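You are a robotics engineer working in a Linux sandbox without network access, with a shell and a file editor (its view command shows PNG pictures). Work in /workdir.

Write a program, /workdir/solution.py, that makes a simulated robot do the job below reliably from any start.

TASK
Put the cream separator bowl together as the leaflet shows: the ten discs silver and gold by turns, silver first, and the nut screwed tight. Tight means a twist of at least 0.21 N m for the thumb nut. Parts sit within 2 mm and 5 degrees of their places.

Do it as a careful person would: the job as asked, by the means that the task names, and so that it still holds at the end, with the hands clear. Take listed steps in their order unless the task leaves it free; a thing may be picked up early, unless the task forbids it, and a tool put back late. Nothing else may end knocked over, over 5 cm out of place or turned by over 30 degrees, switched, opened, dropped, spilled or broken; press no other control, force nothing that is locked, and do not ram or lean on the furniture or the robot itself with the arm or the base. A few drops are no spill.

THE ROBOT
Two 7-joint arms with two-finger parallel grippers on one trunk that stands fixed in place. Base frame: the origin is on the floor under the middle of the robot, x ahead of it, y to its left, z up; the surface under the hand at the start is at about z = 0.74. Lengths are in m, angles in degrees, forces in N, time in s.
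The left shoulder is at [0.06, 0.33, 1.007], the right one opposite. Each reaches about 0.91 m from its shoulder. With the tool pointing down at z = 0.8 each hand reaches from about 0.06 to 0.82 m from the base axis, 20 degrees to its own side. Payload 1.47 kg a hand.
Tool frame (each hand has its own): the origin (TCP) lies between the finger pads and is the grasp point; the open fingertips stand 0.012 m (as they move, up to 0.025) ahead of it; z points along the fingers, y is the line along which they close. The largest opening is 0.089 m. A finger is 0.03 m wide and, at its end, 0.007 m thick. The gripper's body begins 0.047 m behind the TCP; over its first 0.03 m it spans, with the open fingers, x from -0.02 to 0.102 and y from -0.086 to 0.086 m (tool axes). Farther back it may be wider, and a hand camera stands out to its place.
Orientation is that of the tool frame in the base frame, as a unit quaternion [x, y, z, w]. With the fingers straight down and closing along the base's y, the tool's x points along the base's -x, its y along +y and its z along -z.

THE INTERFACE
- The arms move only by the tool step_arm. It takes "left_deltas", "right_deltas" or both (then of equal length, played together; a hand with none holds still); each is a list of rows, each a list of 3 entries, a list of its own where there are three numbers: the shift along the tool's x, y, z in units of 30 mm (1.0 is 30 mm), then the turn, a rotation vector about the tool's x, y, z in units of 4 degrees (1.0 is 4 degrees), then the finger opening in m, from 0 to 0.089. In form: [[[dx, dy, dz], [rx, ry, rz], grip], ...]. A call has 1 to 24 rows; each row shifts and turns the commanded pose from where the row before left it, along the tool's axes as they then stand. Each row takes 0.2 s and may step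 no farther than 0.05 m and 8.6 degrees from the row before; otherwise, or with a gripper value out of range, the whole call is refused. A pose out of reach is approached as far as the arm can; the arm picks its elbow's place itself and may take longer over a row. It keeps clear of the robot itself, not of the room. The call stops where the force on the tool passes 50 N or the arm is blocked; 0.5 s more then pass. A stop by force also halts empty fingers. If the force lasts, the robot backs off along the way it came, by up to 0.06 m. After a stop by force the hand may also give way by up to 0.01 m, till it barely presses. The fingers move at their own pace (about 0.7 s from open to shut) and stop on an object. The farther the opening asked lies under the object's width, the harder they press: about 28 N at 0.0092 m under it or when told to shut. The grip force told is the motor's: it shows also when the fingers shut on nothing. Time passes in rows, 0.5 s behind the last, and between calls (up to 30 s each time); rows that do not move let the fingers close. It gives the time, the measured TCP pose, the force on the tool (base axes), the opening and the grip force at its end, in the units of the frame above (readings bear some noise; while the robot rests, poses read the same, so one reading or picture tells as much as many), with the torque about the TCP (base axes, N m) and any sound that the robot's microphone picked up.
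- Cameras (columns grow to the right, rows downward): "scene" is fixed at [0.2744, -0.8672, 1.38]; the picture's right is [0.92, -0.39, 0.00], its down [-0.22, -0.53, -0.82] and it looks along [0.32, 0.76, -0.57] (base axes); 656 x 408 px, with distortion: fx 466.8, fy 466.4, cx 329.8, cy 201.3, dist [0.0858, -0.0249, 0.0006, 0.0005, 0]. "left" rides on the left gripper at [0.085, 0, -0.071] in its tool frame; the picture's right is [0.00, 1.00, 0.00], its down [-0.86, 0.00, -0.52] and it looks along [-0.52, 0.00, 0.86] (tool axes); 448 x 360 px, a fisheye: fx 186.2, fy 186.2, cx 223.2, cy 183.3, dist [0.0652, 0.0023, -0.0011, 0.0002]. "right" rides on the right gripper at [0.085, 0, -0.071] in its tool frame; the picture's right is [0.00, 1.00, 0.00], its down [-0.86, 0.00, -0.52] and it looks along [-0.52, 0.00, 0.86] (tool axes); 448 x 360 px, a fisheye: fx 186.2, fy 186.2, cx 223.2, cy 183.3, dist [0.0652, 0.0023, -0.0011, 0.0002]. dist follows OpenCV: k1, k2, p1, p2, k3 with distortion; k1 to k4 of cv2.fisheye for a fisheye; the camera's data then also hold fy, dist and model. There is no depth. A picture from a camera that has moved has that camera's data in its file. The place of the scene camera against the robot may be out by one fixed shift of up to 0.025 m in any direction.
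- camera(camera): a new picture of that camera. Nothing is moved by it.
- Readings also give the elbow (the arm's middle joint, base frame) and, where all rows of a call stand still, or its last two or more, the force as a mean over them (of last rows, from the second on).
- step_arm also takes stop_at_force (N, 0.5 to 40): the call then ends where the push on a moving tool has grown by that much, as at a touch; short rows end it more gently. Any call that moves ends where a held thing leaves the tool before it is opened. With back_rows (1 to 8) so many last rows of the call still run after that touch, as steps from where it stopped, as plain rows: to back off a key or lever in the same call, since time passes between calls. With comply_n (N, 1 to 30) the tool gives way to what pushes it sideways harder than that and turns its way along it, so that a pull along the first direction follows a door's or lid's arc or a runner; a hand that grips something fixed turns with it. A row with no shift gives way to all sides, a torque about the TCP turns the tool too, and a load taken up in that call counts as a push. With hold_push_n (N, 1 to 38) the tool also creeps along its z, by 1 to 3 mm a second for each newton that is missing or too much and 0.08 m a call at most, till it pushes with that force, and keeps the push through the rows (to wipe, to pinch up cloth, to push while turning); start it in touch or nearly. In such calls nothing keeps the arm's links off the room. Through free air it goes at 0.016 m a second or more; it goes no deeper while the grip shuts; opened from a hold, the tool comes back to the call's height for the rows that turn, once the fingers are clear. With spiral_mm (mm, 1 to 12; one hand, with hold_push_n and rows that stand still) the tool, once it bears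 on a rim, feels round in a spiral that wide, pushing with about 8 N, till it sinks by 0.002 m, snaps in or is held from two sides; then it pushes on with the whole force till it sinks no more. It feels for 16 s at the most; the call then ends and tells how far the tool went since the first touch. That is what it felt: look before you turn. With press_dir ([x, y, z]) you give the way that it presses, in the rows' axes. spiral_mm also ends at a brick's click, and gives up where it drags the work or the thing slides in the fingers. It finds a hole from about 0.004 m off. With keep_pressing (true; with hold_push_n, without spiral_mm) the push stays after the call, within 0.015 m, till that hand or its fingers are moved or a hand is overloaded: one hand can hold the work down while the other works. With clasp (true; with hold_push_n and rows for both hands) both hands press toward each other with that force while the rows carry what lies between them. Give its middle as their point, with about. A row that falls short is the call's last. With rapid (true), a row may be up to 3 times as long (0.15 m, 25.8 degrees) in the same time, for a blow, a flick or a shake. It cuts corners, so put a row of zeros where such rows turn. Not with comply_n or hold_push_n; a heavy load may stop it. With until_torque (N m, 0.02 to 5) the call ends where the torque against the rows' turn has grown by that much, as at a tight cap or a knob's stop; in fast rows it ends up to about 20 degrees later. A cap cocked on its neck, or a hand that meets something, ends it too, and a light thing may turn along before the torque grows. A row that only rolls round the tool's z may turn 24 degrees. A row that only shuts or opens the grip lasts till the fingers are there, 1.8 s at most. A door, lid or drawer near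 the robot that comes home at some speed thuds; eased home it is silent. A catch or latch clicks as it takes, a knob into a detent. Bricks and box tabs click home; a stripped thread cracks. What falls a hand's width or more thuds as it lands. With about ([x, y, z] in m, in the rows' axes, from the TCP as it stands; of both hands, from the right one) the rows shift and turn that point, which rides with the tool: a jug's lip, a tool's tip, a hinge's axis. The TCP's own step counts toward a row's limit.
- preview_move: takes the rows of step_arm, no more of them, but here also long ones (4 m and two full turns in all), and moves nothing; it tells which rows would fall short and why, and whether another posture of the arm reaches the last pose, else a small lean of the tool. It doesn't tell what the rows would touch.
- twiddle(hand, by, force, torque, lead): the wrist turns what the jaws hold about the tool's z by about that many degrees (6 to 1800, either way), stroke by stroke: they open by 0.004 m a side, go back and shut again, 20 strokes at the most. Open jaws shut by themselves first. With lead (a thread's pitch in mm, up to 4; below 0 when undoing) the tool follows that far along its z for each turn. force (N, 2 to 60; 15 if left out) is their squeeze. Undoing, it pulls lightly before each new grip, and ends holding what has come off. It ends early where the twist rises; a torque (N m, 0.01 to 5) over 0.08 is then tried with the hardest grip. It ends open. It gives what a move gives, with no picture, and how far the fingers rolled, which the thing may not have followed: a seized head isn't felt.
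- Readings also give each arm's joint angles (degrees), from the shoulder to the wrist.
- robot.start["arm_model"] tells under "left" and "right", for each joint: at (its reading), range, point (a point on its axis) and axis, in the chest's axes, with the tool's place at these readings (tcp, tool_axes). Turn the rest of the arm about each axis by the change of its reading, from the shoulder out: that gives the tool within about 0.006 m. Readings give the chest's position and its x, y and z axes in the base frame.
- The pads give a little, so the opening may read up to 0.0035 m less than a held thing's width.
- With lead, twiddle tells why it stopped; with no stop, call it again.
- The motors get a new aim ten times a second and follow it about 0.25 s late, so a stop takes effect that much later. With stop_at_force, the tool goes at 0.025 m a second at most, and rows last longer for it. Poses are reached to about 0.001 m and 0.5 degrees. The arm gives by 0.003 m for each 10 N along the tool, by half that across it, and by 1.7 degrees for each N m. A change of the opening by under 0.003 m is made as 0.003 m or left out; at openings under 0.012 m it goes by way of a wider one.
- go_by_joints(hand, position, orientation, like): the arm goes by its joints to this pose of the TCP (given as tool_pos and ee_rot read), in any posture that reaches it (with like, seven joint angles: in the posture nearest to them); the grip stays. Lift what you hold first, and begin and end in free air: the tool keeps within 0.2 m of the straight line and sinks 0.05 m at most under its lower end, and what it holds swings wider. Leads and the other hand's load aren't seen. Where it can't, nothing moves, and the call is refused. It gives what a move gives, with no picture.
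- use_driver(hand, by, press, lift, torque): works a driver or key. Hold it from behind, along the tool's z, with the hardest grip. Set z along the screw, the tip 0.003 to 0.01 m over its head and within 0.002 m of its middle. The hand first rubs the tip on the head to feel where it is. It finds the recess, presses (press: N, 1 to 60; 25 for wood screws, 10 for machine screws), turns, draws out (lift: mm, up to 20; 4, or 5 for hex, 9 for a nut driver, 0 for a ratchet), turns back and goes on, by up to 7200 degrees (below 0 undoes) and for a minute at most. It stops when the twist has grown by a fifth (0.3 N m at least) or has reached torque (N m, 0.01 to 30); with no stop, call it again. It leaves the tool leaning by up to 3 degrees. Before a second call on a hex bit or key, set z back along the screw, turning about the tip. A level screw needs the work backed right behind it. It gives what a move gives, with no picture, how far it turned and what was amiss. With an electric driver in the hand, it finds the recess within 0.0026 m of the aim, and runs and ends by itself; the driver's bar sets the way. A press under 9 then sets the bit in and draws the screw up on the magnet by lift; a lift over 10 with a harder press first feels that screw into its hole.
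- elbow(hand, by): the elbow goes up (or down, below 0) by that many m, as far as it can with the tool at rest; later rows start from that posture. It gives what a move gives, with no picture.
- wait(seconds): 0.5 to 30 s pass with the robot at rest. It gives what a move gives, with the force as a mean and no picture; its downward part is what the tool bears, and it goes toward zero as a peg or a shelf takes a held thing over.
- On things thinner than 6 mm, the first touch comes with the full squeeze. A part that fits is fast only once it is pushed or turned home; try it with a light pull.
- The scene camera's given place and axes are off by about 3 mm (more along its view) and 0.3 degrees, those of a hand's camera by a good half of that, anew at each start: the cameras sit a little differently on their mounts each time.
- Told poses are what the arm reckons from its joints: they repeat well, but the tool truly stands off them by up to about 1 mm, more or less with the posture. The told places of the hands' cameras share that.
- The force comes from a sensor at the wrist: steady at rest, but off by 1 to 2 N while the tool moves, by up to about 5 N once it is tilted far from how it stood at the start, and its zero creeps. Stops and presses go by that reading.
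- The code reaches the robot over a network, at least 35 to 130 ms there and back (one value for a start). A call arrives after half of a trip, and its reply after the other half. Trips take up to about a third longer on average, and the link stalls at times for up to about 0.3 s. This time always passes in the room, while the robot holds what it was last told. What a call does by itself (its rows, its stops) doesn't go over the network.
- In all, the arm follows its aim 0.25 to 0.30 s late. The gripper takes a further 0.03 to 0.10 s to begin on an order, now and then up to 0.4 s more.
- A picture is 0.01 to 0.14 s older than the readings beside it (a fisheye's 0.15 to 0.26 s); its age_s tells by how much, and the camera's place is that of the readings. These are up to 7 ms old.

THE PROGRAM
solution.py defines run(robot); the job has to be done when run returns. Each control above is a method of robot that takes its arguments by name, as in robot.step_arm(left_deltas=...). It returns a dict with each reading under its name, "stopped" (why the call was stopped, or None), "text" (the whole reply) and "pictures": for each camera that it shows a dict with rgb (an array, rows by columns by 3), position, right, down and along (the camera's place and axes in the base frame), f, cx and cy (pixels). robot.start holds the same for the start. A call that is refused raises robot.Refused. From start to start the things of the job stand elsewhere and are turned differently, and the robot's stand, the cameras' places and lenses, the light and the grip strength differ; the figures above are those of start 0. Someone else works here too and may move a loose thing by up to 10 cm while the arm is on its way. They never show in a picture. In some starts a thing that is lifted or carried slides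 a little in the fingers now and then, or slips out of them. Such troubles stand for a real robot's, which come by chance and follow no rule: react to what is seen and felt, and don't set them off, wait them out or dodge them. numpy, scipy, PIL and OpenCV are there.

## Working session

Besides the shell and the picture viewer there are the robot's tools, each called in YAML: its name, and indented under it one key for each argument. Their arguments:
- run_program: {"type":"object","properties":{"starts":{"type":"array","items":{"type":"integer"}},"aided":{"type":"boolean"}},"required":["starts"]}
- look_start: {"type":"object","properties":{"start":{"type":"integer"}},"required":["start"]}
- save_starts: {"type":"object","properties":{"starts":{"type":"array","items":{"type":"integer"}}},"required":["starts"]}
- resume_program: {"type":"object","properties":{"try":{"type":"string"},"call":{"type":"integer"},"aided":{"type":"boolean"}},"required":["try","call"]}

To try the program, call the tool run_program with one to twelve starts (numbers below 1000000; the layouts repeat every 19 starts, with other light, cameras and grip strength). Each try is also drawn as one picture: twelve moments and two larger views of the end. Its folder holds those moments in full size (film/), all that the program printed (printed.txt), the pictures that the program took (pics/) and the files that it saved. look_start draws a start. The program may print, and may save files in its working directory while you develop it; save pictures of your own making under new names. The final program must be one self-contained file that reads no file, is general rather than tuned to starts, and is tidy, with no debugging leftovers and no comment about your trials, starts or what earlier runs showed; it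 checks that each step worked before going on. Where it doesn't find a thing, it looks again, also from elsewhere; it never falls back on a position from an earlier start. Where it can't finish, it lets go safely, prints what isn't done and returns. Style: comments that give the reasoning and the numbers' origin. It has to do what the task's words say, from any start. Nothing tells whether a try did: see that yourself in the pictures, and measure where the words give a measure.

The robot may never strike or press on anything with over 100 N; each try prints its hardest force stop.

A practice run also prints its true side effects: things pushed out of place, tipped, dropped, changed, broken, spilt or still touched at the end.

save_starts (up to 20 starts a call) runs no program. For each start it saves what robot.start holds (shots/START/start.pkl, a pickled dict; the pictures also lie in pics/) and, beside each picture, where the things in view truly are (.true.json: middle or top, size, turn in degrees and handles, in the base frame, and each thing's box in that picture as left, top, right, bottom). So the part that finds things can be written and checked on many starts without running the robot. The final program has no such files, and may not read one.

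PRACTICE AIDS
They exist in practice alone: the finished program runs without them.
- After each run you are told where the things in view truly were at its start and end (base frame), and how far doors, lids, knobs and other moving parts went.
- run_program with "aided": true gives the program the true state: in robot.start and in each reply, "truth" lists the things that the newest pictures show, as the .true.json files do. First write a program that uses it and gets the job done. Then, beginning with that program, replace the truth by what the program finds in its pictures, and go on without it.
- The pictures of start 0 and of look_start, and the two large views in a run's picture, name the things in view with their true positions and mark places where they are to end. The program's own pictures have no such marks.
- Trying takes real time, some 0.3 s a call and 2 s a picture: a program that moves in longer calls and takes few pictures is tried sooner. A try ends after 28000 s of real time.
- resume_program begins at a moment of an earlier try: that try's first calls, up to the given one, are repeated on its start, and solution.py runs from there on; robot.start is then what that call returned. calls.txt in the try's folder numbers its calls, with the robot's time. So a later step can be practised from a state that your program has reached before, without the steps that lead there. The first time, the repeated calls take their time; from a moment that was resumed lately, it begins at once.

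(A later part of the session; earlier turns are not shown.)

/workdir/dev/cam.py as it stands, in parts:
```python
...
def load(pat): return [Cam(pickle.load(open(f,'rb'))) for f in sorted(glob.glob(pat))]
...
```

```bash
cd /workdir && cat src/e_job.py
```

```text
class Load:
    """A part in the fingers, with its foot and axes in the tool frame."""

    def __init__(self, thing, grip, arm):
        self.kind, self.grip, self.width = thing.kind, grip, grip.width
        self.place, self.axes = (thing.place - arm.at) @ arm.axes, arm.axes.T @ thing.axes
        self.place[1] += grip.pad[1] - self.point(grip.height)[1]            # the jaws centre it

    def point(self, height):
        return self.place + self.axes[:, 2] * height

    def thing(self, at, axes):
        return Thing(self.kind, at + axes @ self.place, axes @ self.axes)

    def pointed(self, axes, way):
        """The tool axes nearest to these with which the part's top points this way."""
        return swung(axes, axes @ self.axes[:, 2], way)

    def clearance(self, at, axes, obstacles):
        """The distance from a cylinder round the part to the nearest obstacle point."""
        thing, shape = self.thing(at, axes), self.kind.shape
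        x, y, z = ((obstacles - thing.middle()) @ thing.axes).T
        return np.hypot((np.hypot(x, y) - shape.radius).clip(0), (np.abs(z) - shape.height / 2).clip(0)).min()


Plan = collections.namedtuple("Plan", "cost arm axes places opening grip", defaults=[None])


def choose(plans, obstacles, what):
    """The cheapest plan whose places are in reach. It costs more as any of the hand's boxes comes
    within 25 mm of something, and far more within 3 mm."""
    best = None
    for plan in sorted(plans, key=lambda plan: plan.cost):
        if (best is None or plan.cost < best.cost) and all(plan.arm.reaches(at, plan.axes) for at in plan.places):
            room = np.min([clearances(at, plan.axes, plan.opening, obstacles) for at in plan.places], axis=0)
            cost = plan.cost + np.sum((1 - room / 0.025).clip(0) ** 2) + 100 * np.sum((1 - room / 0.003).clip(0))
            if best is None or cost < best.cost:
                best = plan._replace(cost=cost)
    if best is None:
        raise OutOfReach(f"{what} is out of reach")
    dbg("  plan", what, best.arm.side, "yaw", round(best.arm.yaw(best.places[0], best.axes)), "slant", round(angle(best.axes[:, 2], -UP)), "under" if best.grip and best.grip.under else "MAKESHIFT" if best.grip and best.grip.makeshift else "", "cost", round(best.cost, 2))  #D
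    return best


class Job:
    HOVER = 0.075            # before a grasp: the fingertips are clear, and the part is in mid-picture
    SQUEEZE = 0.010          # so far under a part's width the jaws press with their full 28 N
    CRUISE = 0.96            # TCP height at which the hood passes over the spindle; higher up, the reach shrinks
    TRIES = 12               # for each part

    def __init__(self, robot):
        self.robot = robot
        self.arms = [Arm(robot, "left"), Arm(robot, "right")]
        self.table = Table()
        self.todo = list(LEAFLET_ORDER)
        self.misses = []                                          # grasps that failed: (place, tool axes)

    # Getting about

    def other(self, arm):
        return self.arms[arm is self.arms[0]]

    def travel(self, arm, at, axes, opening=None):
        """Up, across and down again, by the lowest way that keeps 12 mm from everything. Where
        turning on the straight way would overstretch the arm, it turns nearer to the robot."""
        obstacles, ways = self.table.obstacles(), []
        arm.grip = arm.grip if opening is None else opening
        nearer = np.array([0.45, (arm.aim[1] + at[1]) / 2])
        detour = [(nearer, attitude(arm.yaw(arm.aim, arm.aim_axes))), (nearer, attitude(arm.yaw(at, axes)))]
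        for z in np.arange(min(max(arm.aim[2], at[2]), self.CRUISE), arm.home[2] + MM, 0.02):
            for corners in ([], detour):
                way = ([(np.maximum(arm.aim, [-1, -1, z]), arm.aim_axes)] + [(np.r_[xy, z], to) for xy, to in corners]
                       + [(np.maximum(at, [-1, -1, z]), axes)])
                poses = [pose for start, end in zip(way, way[1:]) for pose in arm.path(start, end, np.linspace(0, 1, 25))]
                room = min(min(clearances(*pose, arm.grip + self.SQUEEZE, obstacles).min(),
                               arm.load.clearance(*pose, obstacles) if arm.load else 1) for pose in poses)
                fair = all(arm.reaches(*pose, spare=0.2) for pose in poses)
                ways.append((fair, min(room, 0.012), -0.03 * len(corners) - z, way))
                if ways[-1][:2] == (True, 0.012):
                    break
            if ways[-1][:2] == (True, 0.012) and not corners:
                break
        fair, room, _, way = max(ways, key=lambda way: way[:3])
        if room < 0.012 or not fair or len(way) > 2: dbg("   tight way", fair, room, len(way))  #D
        for to, to_axes in way + [(at, axes)]:
            if np.linalg.norm(to - arm.aim) > MM or not np.allclose(to_axes, arm.aim_axes, atol=0.002):
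                arm.move(to, to_axes, pace=0.03 if arm.load else 0.045)

    def park(self, arm):
        try:
            self.travel(arm, arm.home, attitude(arm.usual_yaw))
        except Setback:
            if arm.at[2] < SPINDLE_TIP + 0.06:                    # going by the joints, the tool may sink 0.05 m
                raise
        if arm.wound() or np.linalg.norm(arm.at - arm.home) > 0.01:
            arm.go_home()

    def make_way(self, arm):
        """Get ready for a step that this arm makes alone."""
        self.park(self.other(arm))
        if arm.wound():
            self.park(arm)

    # Looking

    def survey(self, shift=0.0):
        """Pictures of the whole table from above the leaflet's top, five by each hand."""
        pictures = []
        for arm in self.arms:
            arm.grip, own = WIDE_OPEN, []
            for x, y in ((0.42, 0.41), (0.64, 0.41), (0.62, 0.2), (0.48, 0.0), (0.42, 0.2)):
                arm.move([x - shift, MIDLINE + (y - shift) * arm.sign, arm.home[2]])
                own.append(arm.look())
            self.park(arm)
            # Most of what lies in the table's plane is bare table.
            plane = slab((0, 0, 0), np.arange(0.32, 0.7, 0.01), np.arange(-0.6, 0.6, 0.01), 0.0)
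            arm.table_tone[:] = np.nanmedian(np.vstack([picture.tones(plane) for picture in own]), axis=0)
            pictures += own
        return pictures

    def gauge(self, arm):
        """Turn the hand round the spindle: what circles in the pictures is the spindle's offset,
        what stays is the camera's own error."""
        place = self.table.base
        for _ in range(3):
            yaws = arm.bearing(place) + np.array([315, 225, 135, 45])[::arm.sign]
            arm.move(np.r_[place[:2], 1.0], attitude(yaws[0]))
            pictures = []
            for yaw in yaws:
                arm.move(np.r_[place[:2], SPINDLE_TIP + 0.04], attitude(yaw))
                pictures.append(arm.look())
            arm.move(np.r_[place[:2], 1.0])
            # The rim's two edges are under 3 px apart, so the fine fit has to start within 1 px.
            seen = [search(BASE, [picture], TABLE, place - 0.012, place + 0.012, MM)[0][1] for picture in pictures]
            place = np.mean(seen, axis=0)
            arm.mount[:3] += np.mean([(place - at) @ picture.axes for at, picture in zip(seen, pictures)], axis=0)
            place, _, likeness = fit(BASE, pictures, place, mount=arm.mount, reaches=(2, 1.5, 1.5, 1.5, 1.5))
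            dbg("gauge", arm.side, place, likeness, arm.mount[:3] * 1000, np.degrees(arm.mount[3:]))  #D
            if likeness > 0.45:
                arm.spindle = place[:2]
                self.park(arm)
                return
        raise Setback("the spindle can't be made out")

    def prepare(self):
        for arm in self.arms:
            arm.go_home()
        pictures = self.survey()
        if not self.table.find_landmarks(pictures):
            pictures += self.survey(shift=0.07)
            if not self.table.find_landmarks(pictures):
                raise Setback("the base or the leaflet isn't found")
        for arm in self.arms:
            self.gauge(arm)
        for picture in pictures:
            picture.remount()
        self.table.base[:2] = np.mean([arm.spindle for arm in self.arms], axis=0)
        self.table.take_stock(pictures, self.todo)
        self.table.find_fittings(pictures)
        self.seek(pictures)

    def view(self, place):
        """Four close pictures of a place, from round about. Gives the arm that took them too."""
        plans = []
        for arm, yaw, lean, away in itertools.product(self.arms, range(0, 360, 30), (0, 15, 30), (0.12, 0.16, 0.2)):
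            axes = attitude(yaw, lean)
            # The camera stands 0.085 m beside the TCP, so these put it all round the place.
            places = [place + axes @ [x, y, -away] for x, y in ((0.02, 0), (-0.045, 0.065), (-0.11, 0), (-0.045, -0.065))]
            places += [np.maximum(at, [-1, -1, self.CRUISE]) for at in places]
            plans.append(Plan(np.linalg.norm(place - arm.at) + 0.02 * lean + 10 * away + abs(yaw - arm.yaw(arm.at, arm.axes)) / 900,
                              arm, axes, places, WIDE_OPEN))
        plan = choose(plans, self.table.obstacles(), "a close view")
        self.make_way(plan.arm)
        pictures = []
        for at in plan.places[:4]:
            self.travel(plan.arm, at, plan.axes, WIDE_OPEN)
            pictures.append(plan.arm.look())
        return plan.arm, pictures

    def examine(self, guess):
        """How a part really lies, if there is one of its kind at about this place."""
        kind, middle = guess.kind, guess.middle()
        try:
            _, pictures = self.view(middle)
        except OutOfReach:
            return None
        self.table.discount(pictures)
        floors = guess.lowest() + np.array([-10, -5, 0, 5, 10]) * MM
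        seen = sightings(kind, pictures, lies(kind.any_tilt, floors[floors > TABLE - 3 * MM]) + kind.level(),
                         middle[:2] - 0.021, middle[:2] + 0.021, 0.003, (4, 4, 4, 8))
        seen = list(filter(self.table.has_room_for, seen))
        for thing in seen[:1]: dbg("  examine", kind.name, thing.middle(), "tilt", round(angle(thing.axes[:, 2], UP)), "low", thing.lowest(), thing.likeness, truly(kind.name, thing))  #D
        if seen and seen[0].likeness > 0.5:
            self.table.bed(seen[0])
            seen[0].stray = True
            return seen[0]
        return None

    def seek(self, pictures):
        """Look for the parts that are missing, and have a close look at what could be one. From close
        by, clutter matches by up to 0.55; such a find is taken only where no better one turns up."""
        table = self.table
        while table.put_aside:
            thing = self.examine(table.put_aside.pop())
            table.things += [thing] if thing and table.missing(thing.kind, self.todo) else []
        for kind in dict.fromkeys(self.todo):
            doubtful = []
            for hunt in table.hunts(kind):
                if table.missing(kind, self.todo):
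                    table.discount(pictures)
                    guesses = apart(filter(table.has_room_for, sightings(kind, pictures, *hunt, 0.005, (5, 5, 4, 8))), 0.03)
                    for guess in guesses: dbg("  guess", kind.name, guess.middle(), round(angle(guess.axes[:, 2], UP)), guess.likeness)  #D
                    for guess in guesses[:table.missing(kind, self.todo) + 2]:
                        thing = table.missing(kind, self.todo) and self.examine(guess)
                        if thing:
                            (table.things if thing.likeness > 0.58 else doubtful).append(thing)
            doubtful = sorted(filter(table.has_room_for, doubtful), key=lambda thing: -thing.likeness)
            table.things += apart(doubtful, 0.03)[:table.missing(kind, self.todo)]

    def spot(self, thing, arm):
        """Measure a part afresh, just before it is taken."""
        pictures = [arm.look()]
        seen = copy.copy(thing)
        _, seen.place, _ = search(thing.kind.shape, pictures, thing.place[2], thing.place - 0.012, thing.place + 0.012,
                                  0.0015, thing.axes)[0]
        seen = seen.fitted(pictures, (3, 3, 0, 0))
        dbg("  spot", thing.kind.name, seen.place, "moved", np.round((seen.place - thing.place) * 1000, 1), seen.likeness, colour(thing.kind.shape, pictures, seen.place, seen.axes).round(2), truly(thing.kind.name, seen))  #D
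        if not seen.shows(pictures) or np.linalg.norm(seen.place - thing.place) > 0.008:
            raise Setback(f"the {thing.kind.name} isn't where it was")
        return seen

    def measure_load(self, arm):
        """See how the part lies in the fingers now, and tell whether it has slid. It can slide
        along the pads and swivel between them."""
        pictures, load = [arm.look()], arm.load
        was, height = load.thing(arm.at, arm.axes), load.grip.height
        slides = MM * np.array([(x, 0, z) for x in np.arange(-9, 10, 1.5) for z in np.arange(-6, 10, 1.5)]) @ arm.axes.T
        seeds = []
        for swivel in range(-45, 46, 5):
            axes = Rotation.from_rotvec(arm.axes[:, 1] * swivel, degrees=True).as_matrix() @ was.axes
            places = was.point(height) - axes[:, 2] * height + slides
            scores = match(load.kind.shape, pictures, places, axes)
            seeds.append(Thing(load.kind, places[scores.argmax()], axes, scores.max()))
        seen, slid = (thing.fitted(pictures, (3, 3, 2, 3)) for thing in (was, max(seeds, key=lambda seed: seed.likeness)))
        if slid.likeness > seen.likeness + 0.05:
            seen = slid
        far = np.linalg.norm(seen.point(height) - was.point(height)) > 0.0025 or angle(seen.axes[:, 2], was.axes[:, 2]) > 4
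        dbg("  held", np.round((seen.point(height) - was.point(height)) @ arm.axes * 1000, 1), "tilt", np.round(np.degrees(seen.axes[:, 2] - was.axes[:, 2]) @ arm.axes, 1), seen.likeness, arm.opening, "SLID" if far else "", truly(was.kind.name, was, arm.axes))  #D
        if seen.likeness < 0.4:
            raise Setback(f"the {load.kind.name} can't be made out in the fingers")
        if not far:                                               # within the errors of either measure: meet halfway
            seen.place = (seen.place + was.place) / 2
            seen.axes = swung(was.axes, was.axes[:, 2], unit(seen.axes[:, 2] + was.axes[:, 2]))
        arm.load = Load(seen, load.grip, arm)
        return far

    # Picking up

    def plan_grasp(self, thing):
        """The arm and the grip that leave most room, leaning only as far as need be."""
        plans, floor = [], self.table.floor(thing.middle())
        for grip in thing.kind.grips:
            for lean, yaw in itertools.product(grip.leans, thing.yaws):
                axes = grip.axes(thing, yaw, lean)
                at, room = grip.place(thing, axes, floor)
                slant = angle(axes[:, 2], -UP)
                if slant < SLANT and room > -0.5 * MM:
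                    cost = grip.cost + 0.01 * slant + 0.03 * abs(lean - min(grip.leans, key=abs)) * (not grip.makeshift)
< truncated lines 269-354 >
....shape is DISC for thing in self.table.built)
        return kind.seat + (DISC_PITCH * discs if kind.shape is DISC else 0)

    @staticmethod
    def foot(arm):
        return arm.load.thing(arm.at, arm.axes).place[2]

    def lower(self, arm, foot, **options):
        """Lower the load till its foot is at this height, and tell whether it bore on something first."""
        return arm.feel(arm.aim + (foot - self.foot(arm)) * UP, **options)

    def centre(self, arm, height):
        """Bring the load's axis, at this height over its foot, onto the spindle's."""
        point = arm.load.point(height)
        arm.settle(np.r_[arm.spindle, (arm.at + arm.axes @ point)[2]], point)

    def hover(self, arm):
        """Bring the load upright over the spindle, turned so that the hand will have most room."""
        kind = arm.load.kind
        feet = np.array([max(self.seat(kind), BOWL_RIM + 0.003), SPINDLE_TIP - 0.02, SPINDLE_TIP + 0.02])
        for _ in range(4):
            level, plans = arm.load.pointed(arm.aim_axes, UP), []
            for change in range(-180, 180, 10):
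                axes = turn("z", change) @ level
                places = [np.r_[arm.spindle, foot] - axes @ arm.load.place for foot in feet]
                plans.append(Plan(0.003 * abs(arm.yaw(places[0], axes) - arm.yaw(arm.aim, arm.aim_axes)),
                                  arm, axes, places, arm.load.grip.wide))
            # The stack is the same from all sides, so only what stands round it counts.
            obstacles = self.table.obstacles()
            plan = choose(plans, obstacles[np.linalg.norm(obstacles[:, :2] - arm.spindle, axis=1) > 0.047], "the spindle")
            self.travel(arm, plan.places[-1], plan.axes)
            if not self.measure_load(arm):
                return

    def lay_ring(self, arm):
        """The fingers don't fit into the groove; the ring is let go as they meet the bowl's rim."""
        if self.lower(arm, BOWL_RIM + 0.014):
            return False
        self.measure_load(arm)
        self.centre(arm, 0)
        self.lower(arm, RUBBER_RING.seat + 0.003, pace=0.002)
        arm.shift(MM * UP)
        return self.foot(arm) < BOWL_RIM + 0.009

    def drop_disc(self, arm):
        """The palm would meet the spindle's tip, or the pads the disc below, before a disc is home;
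        by then its hole is on the carrier's tube, which guides it the last few mm."""
        stack = np.vstack([self.table.base + BASE.hull()] + [thing.hull() for thing in self.table.built])
        release = self.seat(arm.load.kind)
        while clearances(arm.at + (release - self.foot(arm)) * UP, arm.axes, arm.opening, stack).min() < 2 * MM:
            release += MM
        self.lower(arm, SPINDLE_TIP - 0.012)
        self.centre(arm, arm.load.kind.hole)
        self.lower(arm, release)
        return self.foot(arm) < release + 0.003

    def slide_on(self, arm):
        """A hole with about 1 mm of play goes over the tip; then the part is lowered till it bears."""
        kind = arm.load.kind
        entry = SPINDLE_TIP - kind.hole
        seat = entry - 0.005 if kind is THUMB_NUT else kind.seat  # the nut's thread begins 5 mm down
        if self.lower(arm, entry + 0.003):
            return False
        self.centre(arm, kind.hole)
        if self.lower(arm, entry - 0.004, pace=0.0015) or self.foot(arm) > entry - 0.003:
            dbg("  SPIRAL", round((self.foot(arm) - entry) * 1000, 1))  #D
            arm.feel_in()
        if self.foot(arm) > entry - 0.002:
            return False
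        # A side load of a few newtons is no sign of the seat; the carrier's bore narrows 17 mm up.
        if self.foot(arm) > seat + 0.004 and self.lower(arm, seat + 0.004, force=10) and self.foot(arm) > seat + 0.012:
            dbg("  SPIRAL 2", round((self.foot(arm) - entry) * 1000, 1))  #D
            arm.feel_in()
        if self.foot(arm) < seat + 0.006:
            self.lower(arm, seat - 0.004, force=4 if kind is THUMB_NUT else 8, pace=0.001)
        if kind is BOWL_HOOD:
            self.ease_into_bowl(arm)
        return self.foot(arm) < seat + 0.003

    def ease_into_bowl(self, arm):
        """The hood's foot has 2 mm of play in the bowl and hangs 68 mm under the hole, so with a tilt
        of 2 degrees it bears on the rim. It is then swung about the hole, to one side after another."""
        axes, hole = arm.aim_axes, arm.load.point(BOWL_HOOD.hole)
        pivot = arm.aim + axes @ hole + 0.005 * UP
        for side in (0, 180, 60, 240, 120, 300):
            if BOWL_HOOD.seat + 0.003 <= self.foot(arm) < BOWL_RIM + 0.004:
                tilted = Rotation.from_rotvec(2.3 * turn("z", side)[:, 0], degrees=True).as_matrix() @ axes
                arm.move(np.r_[arm.aim[:2], (pivot - axes @ hole)[2]])
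                arm.move(pivot - tilted @ hole, tilted)
                self.centre(arm, BOWL_HOOD.hole)
                self.lower(arm, BOWL_HOOD.seat - 0.004, force=8, pace=0.001)
                dbg("!! eased", side, round((self.foot(arm) - BOWL_HOOD.seat) * 1000, 1), arm.force)  #D

    def thread(self, arm):
        """Carry the load to the spindle, lower it and let it go."""
        kind = arm.load.kind
        lower = self.lay_ring if kind is RUBBER_RING else self.drop_disc if kind.shape is DISC else self.slide_on
        for _ in range(3):
            self.hover(arm)
            down = lower(arm)
            dbg("  down", down, "foot-seat", round((self.foot(arm) - self.seat(kind)) * 1000, 1), arm.force, arm.opening, truly(kind.name, arm.load.thing(arm.at, arm.axes), arm.axes))  #D
            if down:
                wide, arm.load = arm.load.grip.wide, None
                self.table.traces[kind].append(arm.spindle)
                arm.jaws(wide)
                return
        raise Setback(f"the {kind.name} won't go down the spindle")

    def on_spindle(self, kind, arm, pictures):
        """The part, if the pictures show it in its place; the nut may be anywhere on its thread."""
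        seat, thread = self.seat(kind), 0.012 * (kind is THUMB_NUT)
        thing = max((Thing(kind, np.r_[arm.spindle, z]).fitted(pictures, (1, 1, 3, 2))
                     for z in np.arange(seat, seat + thread + MM, 0.004)), key=lambda thing: thing.likeness)
        off = thing.place - np.r_[arm.spindle, seat]
        # A ring beside its groove lies 2 mm high, a disc too many makes 2.9 mm. The taller parts have
        # been felt to bear, and their height is seen less well, the more so where steel is on steel.
        slack = MM * (1.5 if kind.shape is RING else 2.4 if kind.shape is DISC else 5 if kind.hue == "grey" else 3)
        fine = (thing.shows(pictures) and np.hypot(off[0], off[1]) < 2.5 * MM and -slack < off[2] < slack + thread
                and angle(thing.axes[:, 2], UP) < 4.5)
        dbg("  seated", kind.name, fine, np.round(off * 1000, 1), np.round(np.degrees(thing.axes[:2, 2]), 1), thing.likeness, colour(kind.shape, pictures, thing.place).round(2), truly(kind.name, Thing(kind, np.r_[arm.spindle, seat])))  #D
        return thing if fine else None

    def over_spindle(self, z, opening):
        """Bring the nearer hand upright over the spindle, with its wrist in the middle of its range."""
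        arm = min(self.arms, key=lambda arm: np.linalg.norm(arm.at[:2] - arm.spindle))
        self.make_way(arm)
        self.travel(arm, np.r_[arm.spindle, z], attitude(arm.bearing(arm.spindle) + 180), opening)
        return arm

    def in_place(self, kind):
        """Whether a part is in its place. A coloured one is looked at from all round; of a steel
        one the top is felt, with the fingers either side of the spindle or the carrier's tube."""
        if kind.hue != "grey":
            return self.on_spindle(kind, *self.view(np.r_[self.table.base[:2], self.seat(kind) + kind.shape.height / 2]))
        opening = 0.016 if kind is DISC_CARRIER else 0.025
        arm, tip = self.over_spindle(self.CRUISE, opening), fingertip(opening) - 0.4 * MM     # as it gives at a touch
        top = self.seat(kind) + kind.shape.height + tip
        for z, pace in ((SPINDLE_TIP + tip + 0.005, 0.005), (top + 0.004, 0.005), (top - 0.006, 0.001)):
            arm.settle(np.r_[arm.spindle, arm.aim[2]])
            if arm.feel(np.r_[arm.aim[:2], z], pace=pace):
                break
        off = arm.at[2] - top
        dbg("!! felt", kind.name, round(off * 1000, 1), arm.force)  #D
        arm.move(np.r_[arm.aim[:2], self.CRUISE], pace=0.02)
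        return -(DISC_PITCH / 2 if kind.shape is DISC else 3 * MM) < off < 2.4 * MM

    def screw(self):
        """Run the nut down with upright fingers, looking between the wrist's runs where it is.
        Tells whether it is tight; if not, it has to be taken off and turned over."""
        grip, bearing = THUMB_NUT.grips[0], False
        arm = self.over_spindle(SPINDLE_TIP + 0.05, grip.wide)
        for _ in range(10):
            nut = self.on_spindle(THUMB_NUT, arm, [arm.look()])
            if nut is None:
                raise Setback("the thumb nut isn't seen on the spindle")
            if bearing and nut.place[2] < THUMB_NUT.seat + 2.5 * MM:
                return True
            if bearing:                                           # tight too high up: it has gone on askew
                arm.twiddle(by=-360, force=40, lead=-2)
                arm.jaws(grip.wide)
            at, _ = grip.place(Thing(THUMB_NUT, np.r_[arm.spindle, nut.place[2]]), arm.axes, TABLE)
            arm.feel(at)
            arm.settle(at)
            # The thread's pitch is 2 mm. Half as much again as the 0.21 N m asked covers the reading's error.
            arm.twiddle(by=1440, force=20, torque=0.32, lead=2)
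            bearing = "torque asked" in (arm.stopped or "")
            # Its two faces look alike, but the wrong way up it slips over the thread and only spins.
            if not bearing and nut.place[2] < THUMB_NUT.seat + 1.5 * MM:
                arm.shift(0.03 * UP, pace=0.01)
                self.table.things.append(Thing(THUMB_NUT, nut.point(NUT.height), turn("x", 180)))
                return False
        raise Setback("the thumb nut won't come tight")

    # Setbacks

    def set_down(self, arm):
        """Put what the fingers still hold on a bare spot in easy reach: upright if the hand can
        lean so far, else as it lay."""
        obstacles, load, plans = self.table.obstacles(), arm.load, []
        tilt = next(axes for axes in (load.pointed(arm.aim_axes, UP), arm.aim_axes, DOWN) if angle(axes[:, 2], -UP) < SLANT)
        for spot in slab((*self.table.base[:2], 0), np.arange(-0.2, 0.05, 0.03), arm.sign * np.arange(-0.1, 0.5, 0.03), 0.0):
            room = np.linalg.norm(obstacles[:, :2] - spot[:2], axis=1).min()
            for change in range(0, 360, 30):
                axes = turn("z", change) @ tilt
                held = load.thing(np.zeros(3), axes)
                at = spot - [*held.middle()[:2], held.lowest()]
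                plans.append(Plan(100 * max(0, 0.1 - room) + spot[0] + 0.002 * abs(arm.yaw(at, axes) - arm.usual_yaw % 360),
                                  arm, axes, [at + 0.03 * UP, at, np.r_[at[:2], self.CRUISE]], WIDE_OPEN))
        plan = choose(plans, obstacles, "a bare spot")
        self.travel(arm, plan.places[0], plan.axes)
        arm.feel(plan.places[1] - 0.01 * UP, pace=0.002)
        self.table.put_aside.append(load.thing(arm.at, arm.axes))

    def empty_hands(self):
        """Let go safely and draw back; a hand that was only about to take something goes first."""
        for arm in sorted(self.arms, key=lambda arm: arm.load is not None):
            squeezing = arm.opening > arm.grip + 0.003
            if arm.load and squeezing:
                arm.load.width = float(arm.opening)
                self.set_down(arm)
            if arm.load:
                self.table.traces[arm.load.kind].append(arm.at[:2])
            arm.load = None
            if np.linalg.norm(arm.at - arm.home) > 0.01:
                arm.jaws(arm.opening + 0.012 * squeezing)
                with contextlib.suppress(Setback):
                    arm.shift(-0.04 * arm.aim_axes[:, 2], pace=0.01)
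                self.park(arm)

    def recover(self, kind, shift):
        """After a setback: tell whether the part is in its place after all; if not, find it."""
        self.empty_hands()
        near = any(np.linalg.norm(trace - self.table.base[:2]) < 0.07 for trace in self.table.traces[kind][-1:])
        if near and self.table.missing(kind, self.todo) and self.in_place(kind):
            return True
        self.empty_hands()
        pictures = self.survey(shift)
        self.table.check_stock(pictures)
        self.table.find_fittings(pictures)
        self.seek(pictures)
        return False

    # The whole job

    def fetch(self, kind):
        """A part that has strayed may lie on others, so it goes first; else the nearest."""
        things = [thing for thing in self.table.things if thing.kind is kind]
        if not things:
            raise Setback(f"no {kind.name} is to be seen")
        arm = self.pick(min(things, key=lambda thing: np.linalg.norm(thing.place - self.table.base) - thing.stray))
        if arm.load.grip.makeshift:
            raise Setback(f"the {kind.name} has to be put down and taken another way")
        if arm.load.grip.under:
            arm = self.hand_over(arm)
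        self.thread(arm)
        seen = kind is not RUBBER_RING and self.on_spindle(kind, arm, [arm.look()])
        arm.move(np.r_[arm.aim[:2], max(arm.aim[2], SPINDLE_TIP + 0.05)], pace=0.02)
        if not seen and not self.in_place(kind):
            raise Setback(f"the {kind.name} doesn't sit in its place")

    def put_on(self, kind):
        upset = False
        for attempt in range(self.TRIES):
            try:
                if not (upset and self.recover(kind, shift=0.03 * (attempt % 3))):
                    self.fetch(kind)
                if kind is not THUMB_NUT or self.screw():
                    self.table.built.append(Thing(kind, np.r_[self.table.base[:2], self.seat(kind)]))
                    self.table.traces[kind].clear()
                    return
                upset = False
            except (Setback, self.robot.Refused) as setback:
                print(f"Setback: {setback}.")
                dbg("!! Setback", setback)  #D
                upset = True
        raise Setback(f"the {kind.name} couldn't be put on")

    def work(self):
        self.prepare()
        while self.todo:
            stage(self, self.todo[0].name)  #D
            self.put_on(self.todo[0])
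            self.todo.pop(0)


def run(robot):
    job = Job(robot)
    try:
        job.work()
        print("The bowl is together and the nut is tight.")
    except (Setback, robot.Refused) as reason:
        print(f"Not done: {reason}. Still to go on: {', '.join(kind.name for kind in job.todo)}.")
    with contextlib.suppress(Setback, robot.Refused):
        job.empty_hands()
```

```bash
cd /workdir && sed -n 262,358p src/e_job.py
```

```text
        for grip in thing.kind.grips:
            for lean, yaw in itertools.product(grip.leans, thing.yaws):
                axes = grip.axes(thing, yaw, lean)
                at, room = grip.place(thing, axes, floor)
                slant = angle(axes[:, 2], -UP)
                if slant < SLANT and room > -0.5 * MM:
                    cost = grip.cost + 0.01 * slant + 0.03 * abs(lean - min(grip.leans, key=abs)) * (not grip.makeshift)
                    cost += sum(np.linalg.norm(place - thing.place) < 0.01 and abs(tried[:, 1] @ axes[:, 1]) > 0.9
                                for place, tried in self.misses)
                    places = [at, at - 0.035 * axes[:, 2], at - self.HOVER * axes[:, 2], at + 0.04 * UP, np.r_[at[:2], self.CRUISE]]
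                    for arm in self.arms:
                        far_side = (at[1] - self.table.base[1]) * arm.sign < 0
                        plans.append(Plan(cost + 0.5 * far_side + 0.002 * abs(arm.yaw(at, axes) - arm.usual_yaw % 360),
                                          arm, axes, places, grip.wide, grip))
        return choose(plans, self.table.obstacles(but=thing), f"the {thing.kind.name}")

    def pick(self, thing):
        """Take a part, and give the arm that holds it."""
        kind, floor = thing.kind, self.table.floor(thing.middle())
        if kind is RUBBER_RING and abs(thing.place[2] - kind.rests[0]) < 2 * MM:
            self.table.find_ring_rest(thing, self.view(thing.middle())[1])
        _, arm, axes, places, _, grip = self.plan_grasp(thing)
        self.make_way(arm)
        self.travel(arm, places[2], axes, max(grip.wide, 0.06))  # narrower, the fingers hide the part
        self.table.forget(thing)                                  # whatever happens now, it won't stay there
        thing = self.spot(thing, arm)
        at, room = grip.place(thing, axes, floor)
        # A rim that lies flat is as thin as the arm's error, so there the last 4 mm are felt.
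        flat = 4 * MM * UP * (room < 0.9 * MM)
        arm.grip = grip.wide
        arm.move(at - 0.03 * axes[:, 2])
        arm.settle(at - 0.03 * axes[:, 2])
        self.misses.append((thing.place, axes))
        if arm.feel(at + flat) and np.linalg.norm(arm.at - at - flat) > 2 * MM:
            raise Setback(f"the fingers met something beside the {kind.name}")
        # Look once more with the part between the fingers: it may have been moved meanwhile.
        thing = self.spot(thing, arm)
        at, _ = grip.place(thing, axes, floor)
        arm.settle(at + flat)
        if flat.any():
            arm.jaws(min(grip.wide, grip.width + 0.006))          # from wider, the tips swing on into the table
            arm.feel(at - flat, pace=0.001)
        self.clasp(arm, kind, grip)
        arm.load = Load(thing, grip, arm)
        arm.shift(0.03 * UP, pace=0.01)
        dbg("  lifted", arm.opening, arm.force)  #D
        self.misses.pop()
        return arm

    def clasp(self, arm, kind, grip):
        arm.jaws(grip.width - self.SQUEEZE)
        dbg("  grip", arm.opening, arm.force)  #D
        # The pads give, so that the opening may read up to 3.5 mm under the width.
        if abs(arm.opening - grip.width) > 0.004:
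            raise Setback(f"the jaws didn't shut on the {kind.name}")

    def hand_over(self, giver):
        """A part that lay upside down or on its side is held by its open side. Both hands come
        level and face each other, fingers crosswise, and the other takes it by its top."""
        taker, kind = self.other(giver), giver.load.kind
        grip, meeting, across = kind.grips[0], np.array([0.46, 0.0, 1.0]), np.array([0.0, taker.sign, 0.0])
        self.travel(giver, meeting - 0.15 * across, attitude(90 * giver.sign))
        for _ in range(3):
            axes = giver.load.pointed(attitude(90 * giver.sign, 90), across)
            giver.move(meeting - axes @ giver.load.place, axes, pace=0.03)
            if not self.measure_load(giver):
                break
        thing = giver.load.thing(giver.at, giver.axes)
        axes = swung(attitude(90 * taker.sign, 90) @ turn("z", -90 * taker.sign), across, thing.axes[:, 2])
        taker.grip = max(grip.wide, 0.06)
        taker.move(meeting + 0.25 * across, attitude(180))
        taker.move(grip.place(thing, axes, TABLE)[0] - 0.05 * axes[:, 2], axes)
        giver.pause()
        seen = thing.fitted([taker.look()], (2, 2, 2, 3), reaches=(5, 3, 2, 1.5, 1.5))
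        dbg("  offered", np.round((seen.place - thing.place) * 1000, 1), seen.likeness, truly(kind.name, seen))  #D
        thing = seen if seen.likeness > 0.42 else thing
        taker.jaws(grip.wide)
        at = grip.place(thing, axes, TABLE)[0]
        if taker.feel(at):
            raise Setback(f"the {kind.name} couldn't be handed over")
        taker.settle(at)
        self.clasp(taker, kind, grip)
        wide, giver.load, taker.load = giver.load.grip.wide, None, Load(thing, grip, taker)
        giver.jaws(wide)
        giver.shift(-0.04 * across, pace=0.01)
        giver.move(meeting - 0.25 * across, attitude(90 * giver.sign))
        self.park(giver)
        return taker

    # Putting in place

    def seat(self, kind):
        discs = sum(thing.kind.shape is DISC for thing in self.table.built)
        return kind.seat + (DISC_PITCH * discs if kind.shape is DISC else 0)

    @staticmethod
    def foot(arm):
```

```bash
cd /workdir && awk '$1>=617 && $1<=870' runs/039_start72/log.txt | cut -c1-260 | grep -v " > " | grep -E "seated|rolled|down|held|plan|Setback|spot|examine|twiddle|SPIRAL|PART|stopped|!!" | head -90
```

```text
(no output)
```

```bash
cd /workdir && ls runs/039_start72; grep -n "PART thumb" runs/039_start72/log.txt; tail -n +$(grep -n "PART thumb" runs/039_start72/log.txt | cut -d: -f1) runs/039_start72/log.txt | cut -c1-240 | grep -E "seated|rolled|down|held|plan|Setback|spot|examine|twiddle|SPIRAL|PART|stopped|!!|grip " | head -70
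```

```text
calls.txt
film
film.png
joints.txt
log.pkl
log.txt
pics
printed.txt
solution.py
171:[ 617  875.5] PART thumb nut
[ 617  875.5] PART thumb nut
[ 617  875.5]   plan the thumb nut right yaw 75 slant 0  cost 0.2
[ 623  882.9]   spot thumb nut [ 0.6951 -0.3665  0.74  ] moved [0.6 1.1 0. ] 0.8215 [-0.42  0.14  0.83] None
[ 630  889.9]   spot thumb nut [ 0.7023 -0.3621  0.74  ] moved [7.2 4.4 0. ] 0.0397 [-0.43 -0.01 -0.01] None
[ 630  889.9] !! Setback the thumb nut isn't where it was
[ 670  938.2]   plan a close view right yaw 120 slant 15  cost 1.96
[ 686  964.3]   examine thumb nut [ 0.7236 -0.4477  0.7471] tilt 3 low 0.7393 0.8771 None
[ 686  964.3]   plan the thumb nut right yaw 75 slant 8  cost 0.66
[ 690  974.5]   spot thumb nut [ 0.7238 -0.4463  0.74  ] moved [0.1 1.7 0. ] 0.8084 [-0.3   0.13  0.77] None
[ 699  983.0]   spot thumb nut [ 0.7237 -0.4455  0.74  ] moved [-0.1  0.8  0. ] 0.8716 [-0.05  0.07  0.65] None
[ 702  986.2]   grip 0.0311 [0.7 0.1 0.3]
[ 703  987.9]   plan the spindle right yaw 75 slant 8  cost 0.0
[ 707  995.7]   held [ 0.7 -0.4 -0.8] tilt [ 0.1  0.4 -0. ] 0.8774 0.0311  None
[ 715 1004.8]    < right stopped in row 4 (right hand): TOUCH;  [] [0.5593, -0.0526, 0.888] [-0.2, 0.5, 0.4] 0.0308
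[ 715 1004.8]   down True foot-seat 10.5 [-0.2  0.5  0.4] 0.0308 None
[ 718 1006.7]   seated thumb nut True [ 0.2  0.5 11. ] [0.1 0.2] 0.8056 [0.32 0.02 0.6 ] None
[ 726 1021.5]   seated thumb nut True [-0.3 -0.2 10.8] [ 0.5 -0.1] 0.7996 [-0.11  0.09  0.78] None
[ 733 1092.7]    < right  ['fingers rolled: 1060.0', 'strokes: 7'] [0.5602, -0.0507, 0.8843] [0.1, 0.2, 0.5] 0.0483
[ 735 1093.6]   seated thumb nut True [0.3 0.7 5.9] [-0.4 -0. ] 0.849 [-0.04  0.09  0.71] None
[ 737 1156.5]    < right  ['fingers rolled: 900.0', 'strokes: 6'] [0.5599, -0.0507, 0.88] [0.0, 0.4, 0.8] 0.0483
[ 739 1157.4]   seated thumb nut True [0.3 0.8 1.3] [-0.1  0.1] 0.8316 [-0.13  0.09  0.71] None
[ 746 1226.7]    < right  ['fingers rolled: 527.0', 'strokes: 7'] [0.5601, -0.0506, 0.8781] [-0.3, 0.0, 0.2] 0.0483
[ 747 1228.3]   plan the thumb nut left yaw 285 slant 0 under cost 1.86
[ 754 1243.9]   spot thumb nut [ 0.5608 -0.0487  0.8653] moved [0.3 1.3 0. ] 0.7859 [-0.24  0.14  0.8 ] None
[ 760 1249.7]   spot thumb nut [ 0.5608 -0.0485  0.8653] moved [0.1 0.2 0. ] 0.802 [-0.13  0.12  0.74] None
[ 764 1253.5]   grip 0.0315 [-2.8  0.3  0.9]
[ 765 1255.0]    < left stopped in row 5 (left hand): the held thing left the tool; the commanded pose is now the measured one [] [0.5609, -0.0484, 0.9109] [-0.1, 0.5, 0.5] 0.0206
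[ 765 1255.0] !! Setback the thumb nut left the fingers
[ 769 1262.3]   plan a close view right yaw 90 slant 0  cost 1.7
[ 783 1276.5]   seated thumb nut True [-0.1 -0.1 -0.3] [-0.1  1. ] 0.8191 [-0.21  0.12  0.78] None
[ 787 1284.1]   seated thumb nut True [-0.1 -0.3  0.6] [0.7 0.5] 0.7512 [-0.11  0.09  0.78] None
[ 792 1368.5]    < right  ['fingers rolled: 654.0', 'strokes: 10'] [0.5599, -0.0493, 0.8772] [0.1, -0.2, 0.1] 0.0476
[ 793 1370.2]   plan the thumb nut right yaw 75 slant 0 under cost 1.92
[ 800 1383.2]   spot thumb nut [ 0.5599 -0.0514  0.8646] moved [-0.3 -0.5  0. ] 0.7418 [-0.46  0.13  0.78] None
[ 808 1390.9]   spot thumb nut [ 0.5602 -0.0508  0.8646] moved [0.3 0.6 0. ] 0.8029 [0.04 0.05 0.68] None
[ 814 1396.7]   grip 0.0315 [-2.4 -0.1  1.1]
[ 815 1398.1]    < right stopped in row 5 (right hand): the held thing left the tool; the commanded pose is now the measured one [] [0.5605, -0.051, 0.91] [0.2, 0.3, 0.5] 0.0217
[ 815 1398.1] !! Setback the thumb nut left the fingers
[ 819 1405.8]   plan a close view right yaw 90 slant 0  cost 1.7
[ 831 1418.2]   seated thumb nut True [-0.1 -0.2 -0.5] [-0.1  1.4] 0.8221 [-0.18  0.12  0.78] None
[ 837 1431.1]   seated thumb nut True [-0.1  0.6  1. ] [ 0.7 -0.6] 0.7637 [-0.16  0.09  0.79] None
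[ 839 1499.9]    < right  ['fingers rolled: 544.0', 'strokes: 8'] [0.5607, -0.0508, 0.8783] [0.1, -0.1, 0.6] 0.0483
[ 840 1501.6]   plan the thumb nut right yaw 135 slant 0 under cost 1.98
[ 846 1514.1]   spot thumb nut [ 0.5608 -0.0511  0.865 ] moved [ 0.6 -0.7  0. ] 0.7432 [-0.53  0.14  0.82] None
[ 855 1522.5]   spot thumb nut [ 0.5606 -0.051   0.865 ] moved [-0.2  0.1  0. ] 0.7868 [-0.21  0.09  0.72] None
[ 861 1528.3]   grip 0.0315 [-1.7 -0.8  0.9]
[ 862 1529.7]    < right stopped in row 5 (right hand): the held thing left the tool; the commanded pose is now the measured one [] [0.5605, -0.0512, 0.9098] [-0.1, -0.4, 0.5] 0.0217
[ 862 1529.7] !! Setback the thumb nut left the fingers
[ 868 1539.2]   plan a close view right yaw 90 slant 0  cost 1.7
[ 882 1553.4]   seated thumb nut True [-0.2 -0.3 -0.1] [0.3 1.2] 0.8269 [-0.23  0.12  0.78] None
[ 892 1570.3]   seated thumb nut True [-0.2  0.   0.2] [ 0.7 -0.1] 0.7498 [-0.17  0.09  0.78] None
[ 899 1636.7]    < right  ['fingers rolled: 701.0', 'strokes: 7'] [0.5602, -0.0502, 0.8768] [0.2, 0.1, 0.5] 0.0476
[ 900 1638.3]   plan the thumb nut right yaw 165 slant 0 under cost 2.14
[ 904 1646.1]   spot thumb nut [ 0.5605 -0.0508  0.8642] moved [ 0.4 -0.   0. ] 0.7534 [-0.26  0.13  0.79] None
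[ 910 1651.9]   spot thumb nut [ 0.5602 -0.0505  0.8642] moved [-0.3  0.3  0. ] 0.7758 [-0.47  0.14  0.76] None
[ 916 1657.7]   grip 0.0315 [-1.1 -2.3  1.4]
[ 917 1659.2]    < right stopped in row 5 (right hand): the held thing left the tool; the commanded pose is now the measured one [] [0.5601, -0.0497, 0.9109] [0.2, 0.4, 0.8] 0.0206
[ 917 1659.2] !! Setback the thumb nut left the fingers
[ 924 1670.2]   plan a close view right yaw 90 slant 0  cost 1.7
[ 936 1682.6]   seated thumb nut True [-0.4 -0.4 -0.4] [0.7 1.6] 0.8302 [-0.2   0.12  0.78] None
[ 942 1695.6]   seated thumb nut True [-0.2  0.1  0.4] [0.5 0.2] 0.7523 [-0.2   0.09  0.78] None
[ 944 1764.4]    < right  ['fingers rolled: 400.0', 'strokes: 9'] [0.5595, -0.0507, 0.8778] [-0.1, 0.5, 0.6] 0.0483
[ 945 1766.1]   plan the thumb nut right yaw 195 slant 0 under cost 2.16
[ 949 1770.3]   spot thumb nut [ 0.5607 -0.0508  0.8644] moved [ 0.6 -0.1  0. ] 0.7414 [-0.02  0.09  0.78] None
[ 958 1778.8]   spot thumb nut [ 0.5599 -0.051   0.8644] moved [-0.7 -0.2  0. ] 0.8188 [0.08 0.09 0.72] None
[ 964 1784.3]   grip 0.0311 [-2.5  0.2  0.9]
[ 965 1785.8]    < right stopped in row 5 (right hand): the held thing left the tool; the commanded pose is now the measured one [] [0.5603, -0.051, 0.9094] [0.3, 0.3, 0.4] 0.0217
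[ 965 1785.8] !! Setback the thumb nut left the fingers
[ 969 1794.7]   plan a close view right yaw 90 slant 0  cost 1.7
[ 981 1807.0]   seated thumb nut True [-0.1 -0.3 -0.1] [0.5 1.6] 0.8191 [-0.21  0.12  0.79] None
```

```bash
cd /workdir && cat dev/hook.py | head -80; python - <<'E'
import pickle
L=pickle.load(open('runs/039_start72/log.pkl','rb'))
print(type(L), len(L))
E
```

```text
# ---------------------------------------------------------------- development only
import pickle as _pk, sys as _sys, traceback as _tb, time as _time
_LOG = []
_F = open("log.txt", "w")
_T = [0.0]
_J = open("joints.txt", "w")
_N = [0]
_TRUTH = {}
_STAGE = [""]
def dbg(*a):
    print(f"[{_N[0]:4d} {_T[0]:6.1f}]", *[np.round(x, 4) if isinstance(x, (np.ndarray, float)) else x for x in a], file=_F, flush=True)
def stage(job, name):
    _STAGE[0] = name
    dbg("PART", name)
_STD = ("t:", "chest", "stopped", "stops so far", "hardest press") + tuple(f"{h}_{k}" for h in ("left", "right") for k in ("tool_pos", "ee_rot", "ft_force", "ft_torque", "width", "gripper_force", "joint angles", "elbow", "mean force")) + ("left joints allow", "right joints allow")
_look = Arm.look
class _Spy:
    def __init__(s, r): s.r = r
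    def __getattr__(s, k):
        f = getattr(s.r, k)
        if k in ("start", "Refused"): return f
        def g(**kw):
            _N[0] += 1
            reply = f(**kw)
            if reply.get("truth") is not None: _TRUTH["now"] = reply["truth"]
            if k in ("camera", "preview_move"): return reply
            _T[0] = reply["t"]
            side = kw.get("hand") or ("left" if "left_deltas" in kw else "right")
            print(_N[0], k[:4], side, *np.round(reply[side + "_joint angles"]).astype(int), *reply[side + "_elbow"], *reply[side + "_tool_pos"], round(reply["t"], 1), _STAGE[0].replace(" ", "_") or "-", file=_J, flush=True)
            ex = [l for l in reply["text"].split("\n") if not l.startswith(_STD) and l != reply["stopped"]]
            if ex or reply["stopped"]:
                dbg("   <", side, (reply["stopped"] or "").replace("the commanded pose now lies on the row's line, as far along as the tool got", "").replace("the force on the tool changed by as much as was asked", "TOUCH"), [e[:300] for e in ex], reply[side + "_tool_pos"], reply[side + "_ft_force"], reply[side + "_width"])
            return reply
        return g
def _l(self):
    p = _look(self)
    _LOG.append(dict(tag=_sys._getframe(1).f_code.co_name, cam=self.side, tool=p.tool, opening=float(self.opening), mount=self.mount.copy(),
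                     told=p.told_eye, truth=_TRUTH.get("now"), t=_T[0], n=_N[0], tone=self.table_tone.copy(), stage=_STAGE[0]))
    return p
Arm.look = _l
def truly(name, thing, axes=np.eye(3)):
    T = [t for t in _TRUTH.get("now") or [] if t["name"] == name]
    if not T: return None
    t = min(T, key=lambda t: np.linalg.norm(np.array(t["centre"]) - thing.middle()))
    return f"TRUE d={np.round((np.array(t['centre']) - thing.middle()) @ axes * 1000, 1)} tilt={t['tilt']}"
_run = run
def run(robot):
    t0 = _time.process_time()
    try:
        _run(_Spy(robot))
    except Exception:
        dbg(_tb.format_exc()); print("CRASH", _tb.format_exc()[-300:])
    dbg("cpu", _time.process_time() - t0)
    _pk.dump(_LOG, open("log.pkl", "wb"))
<class 'list'> 144
```

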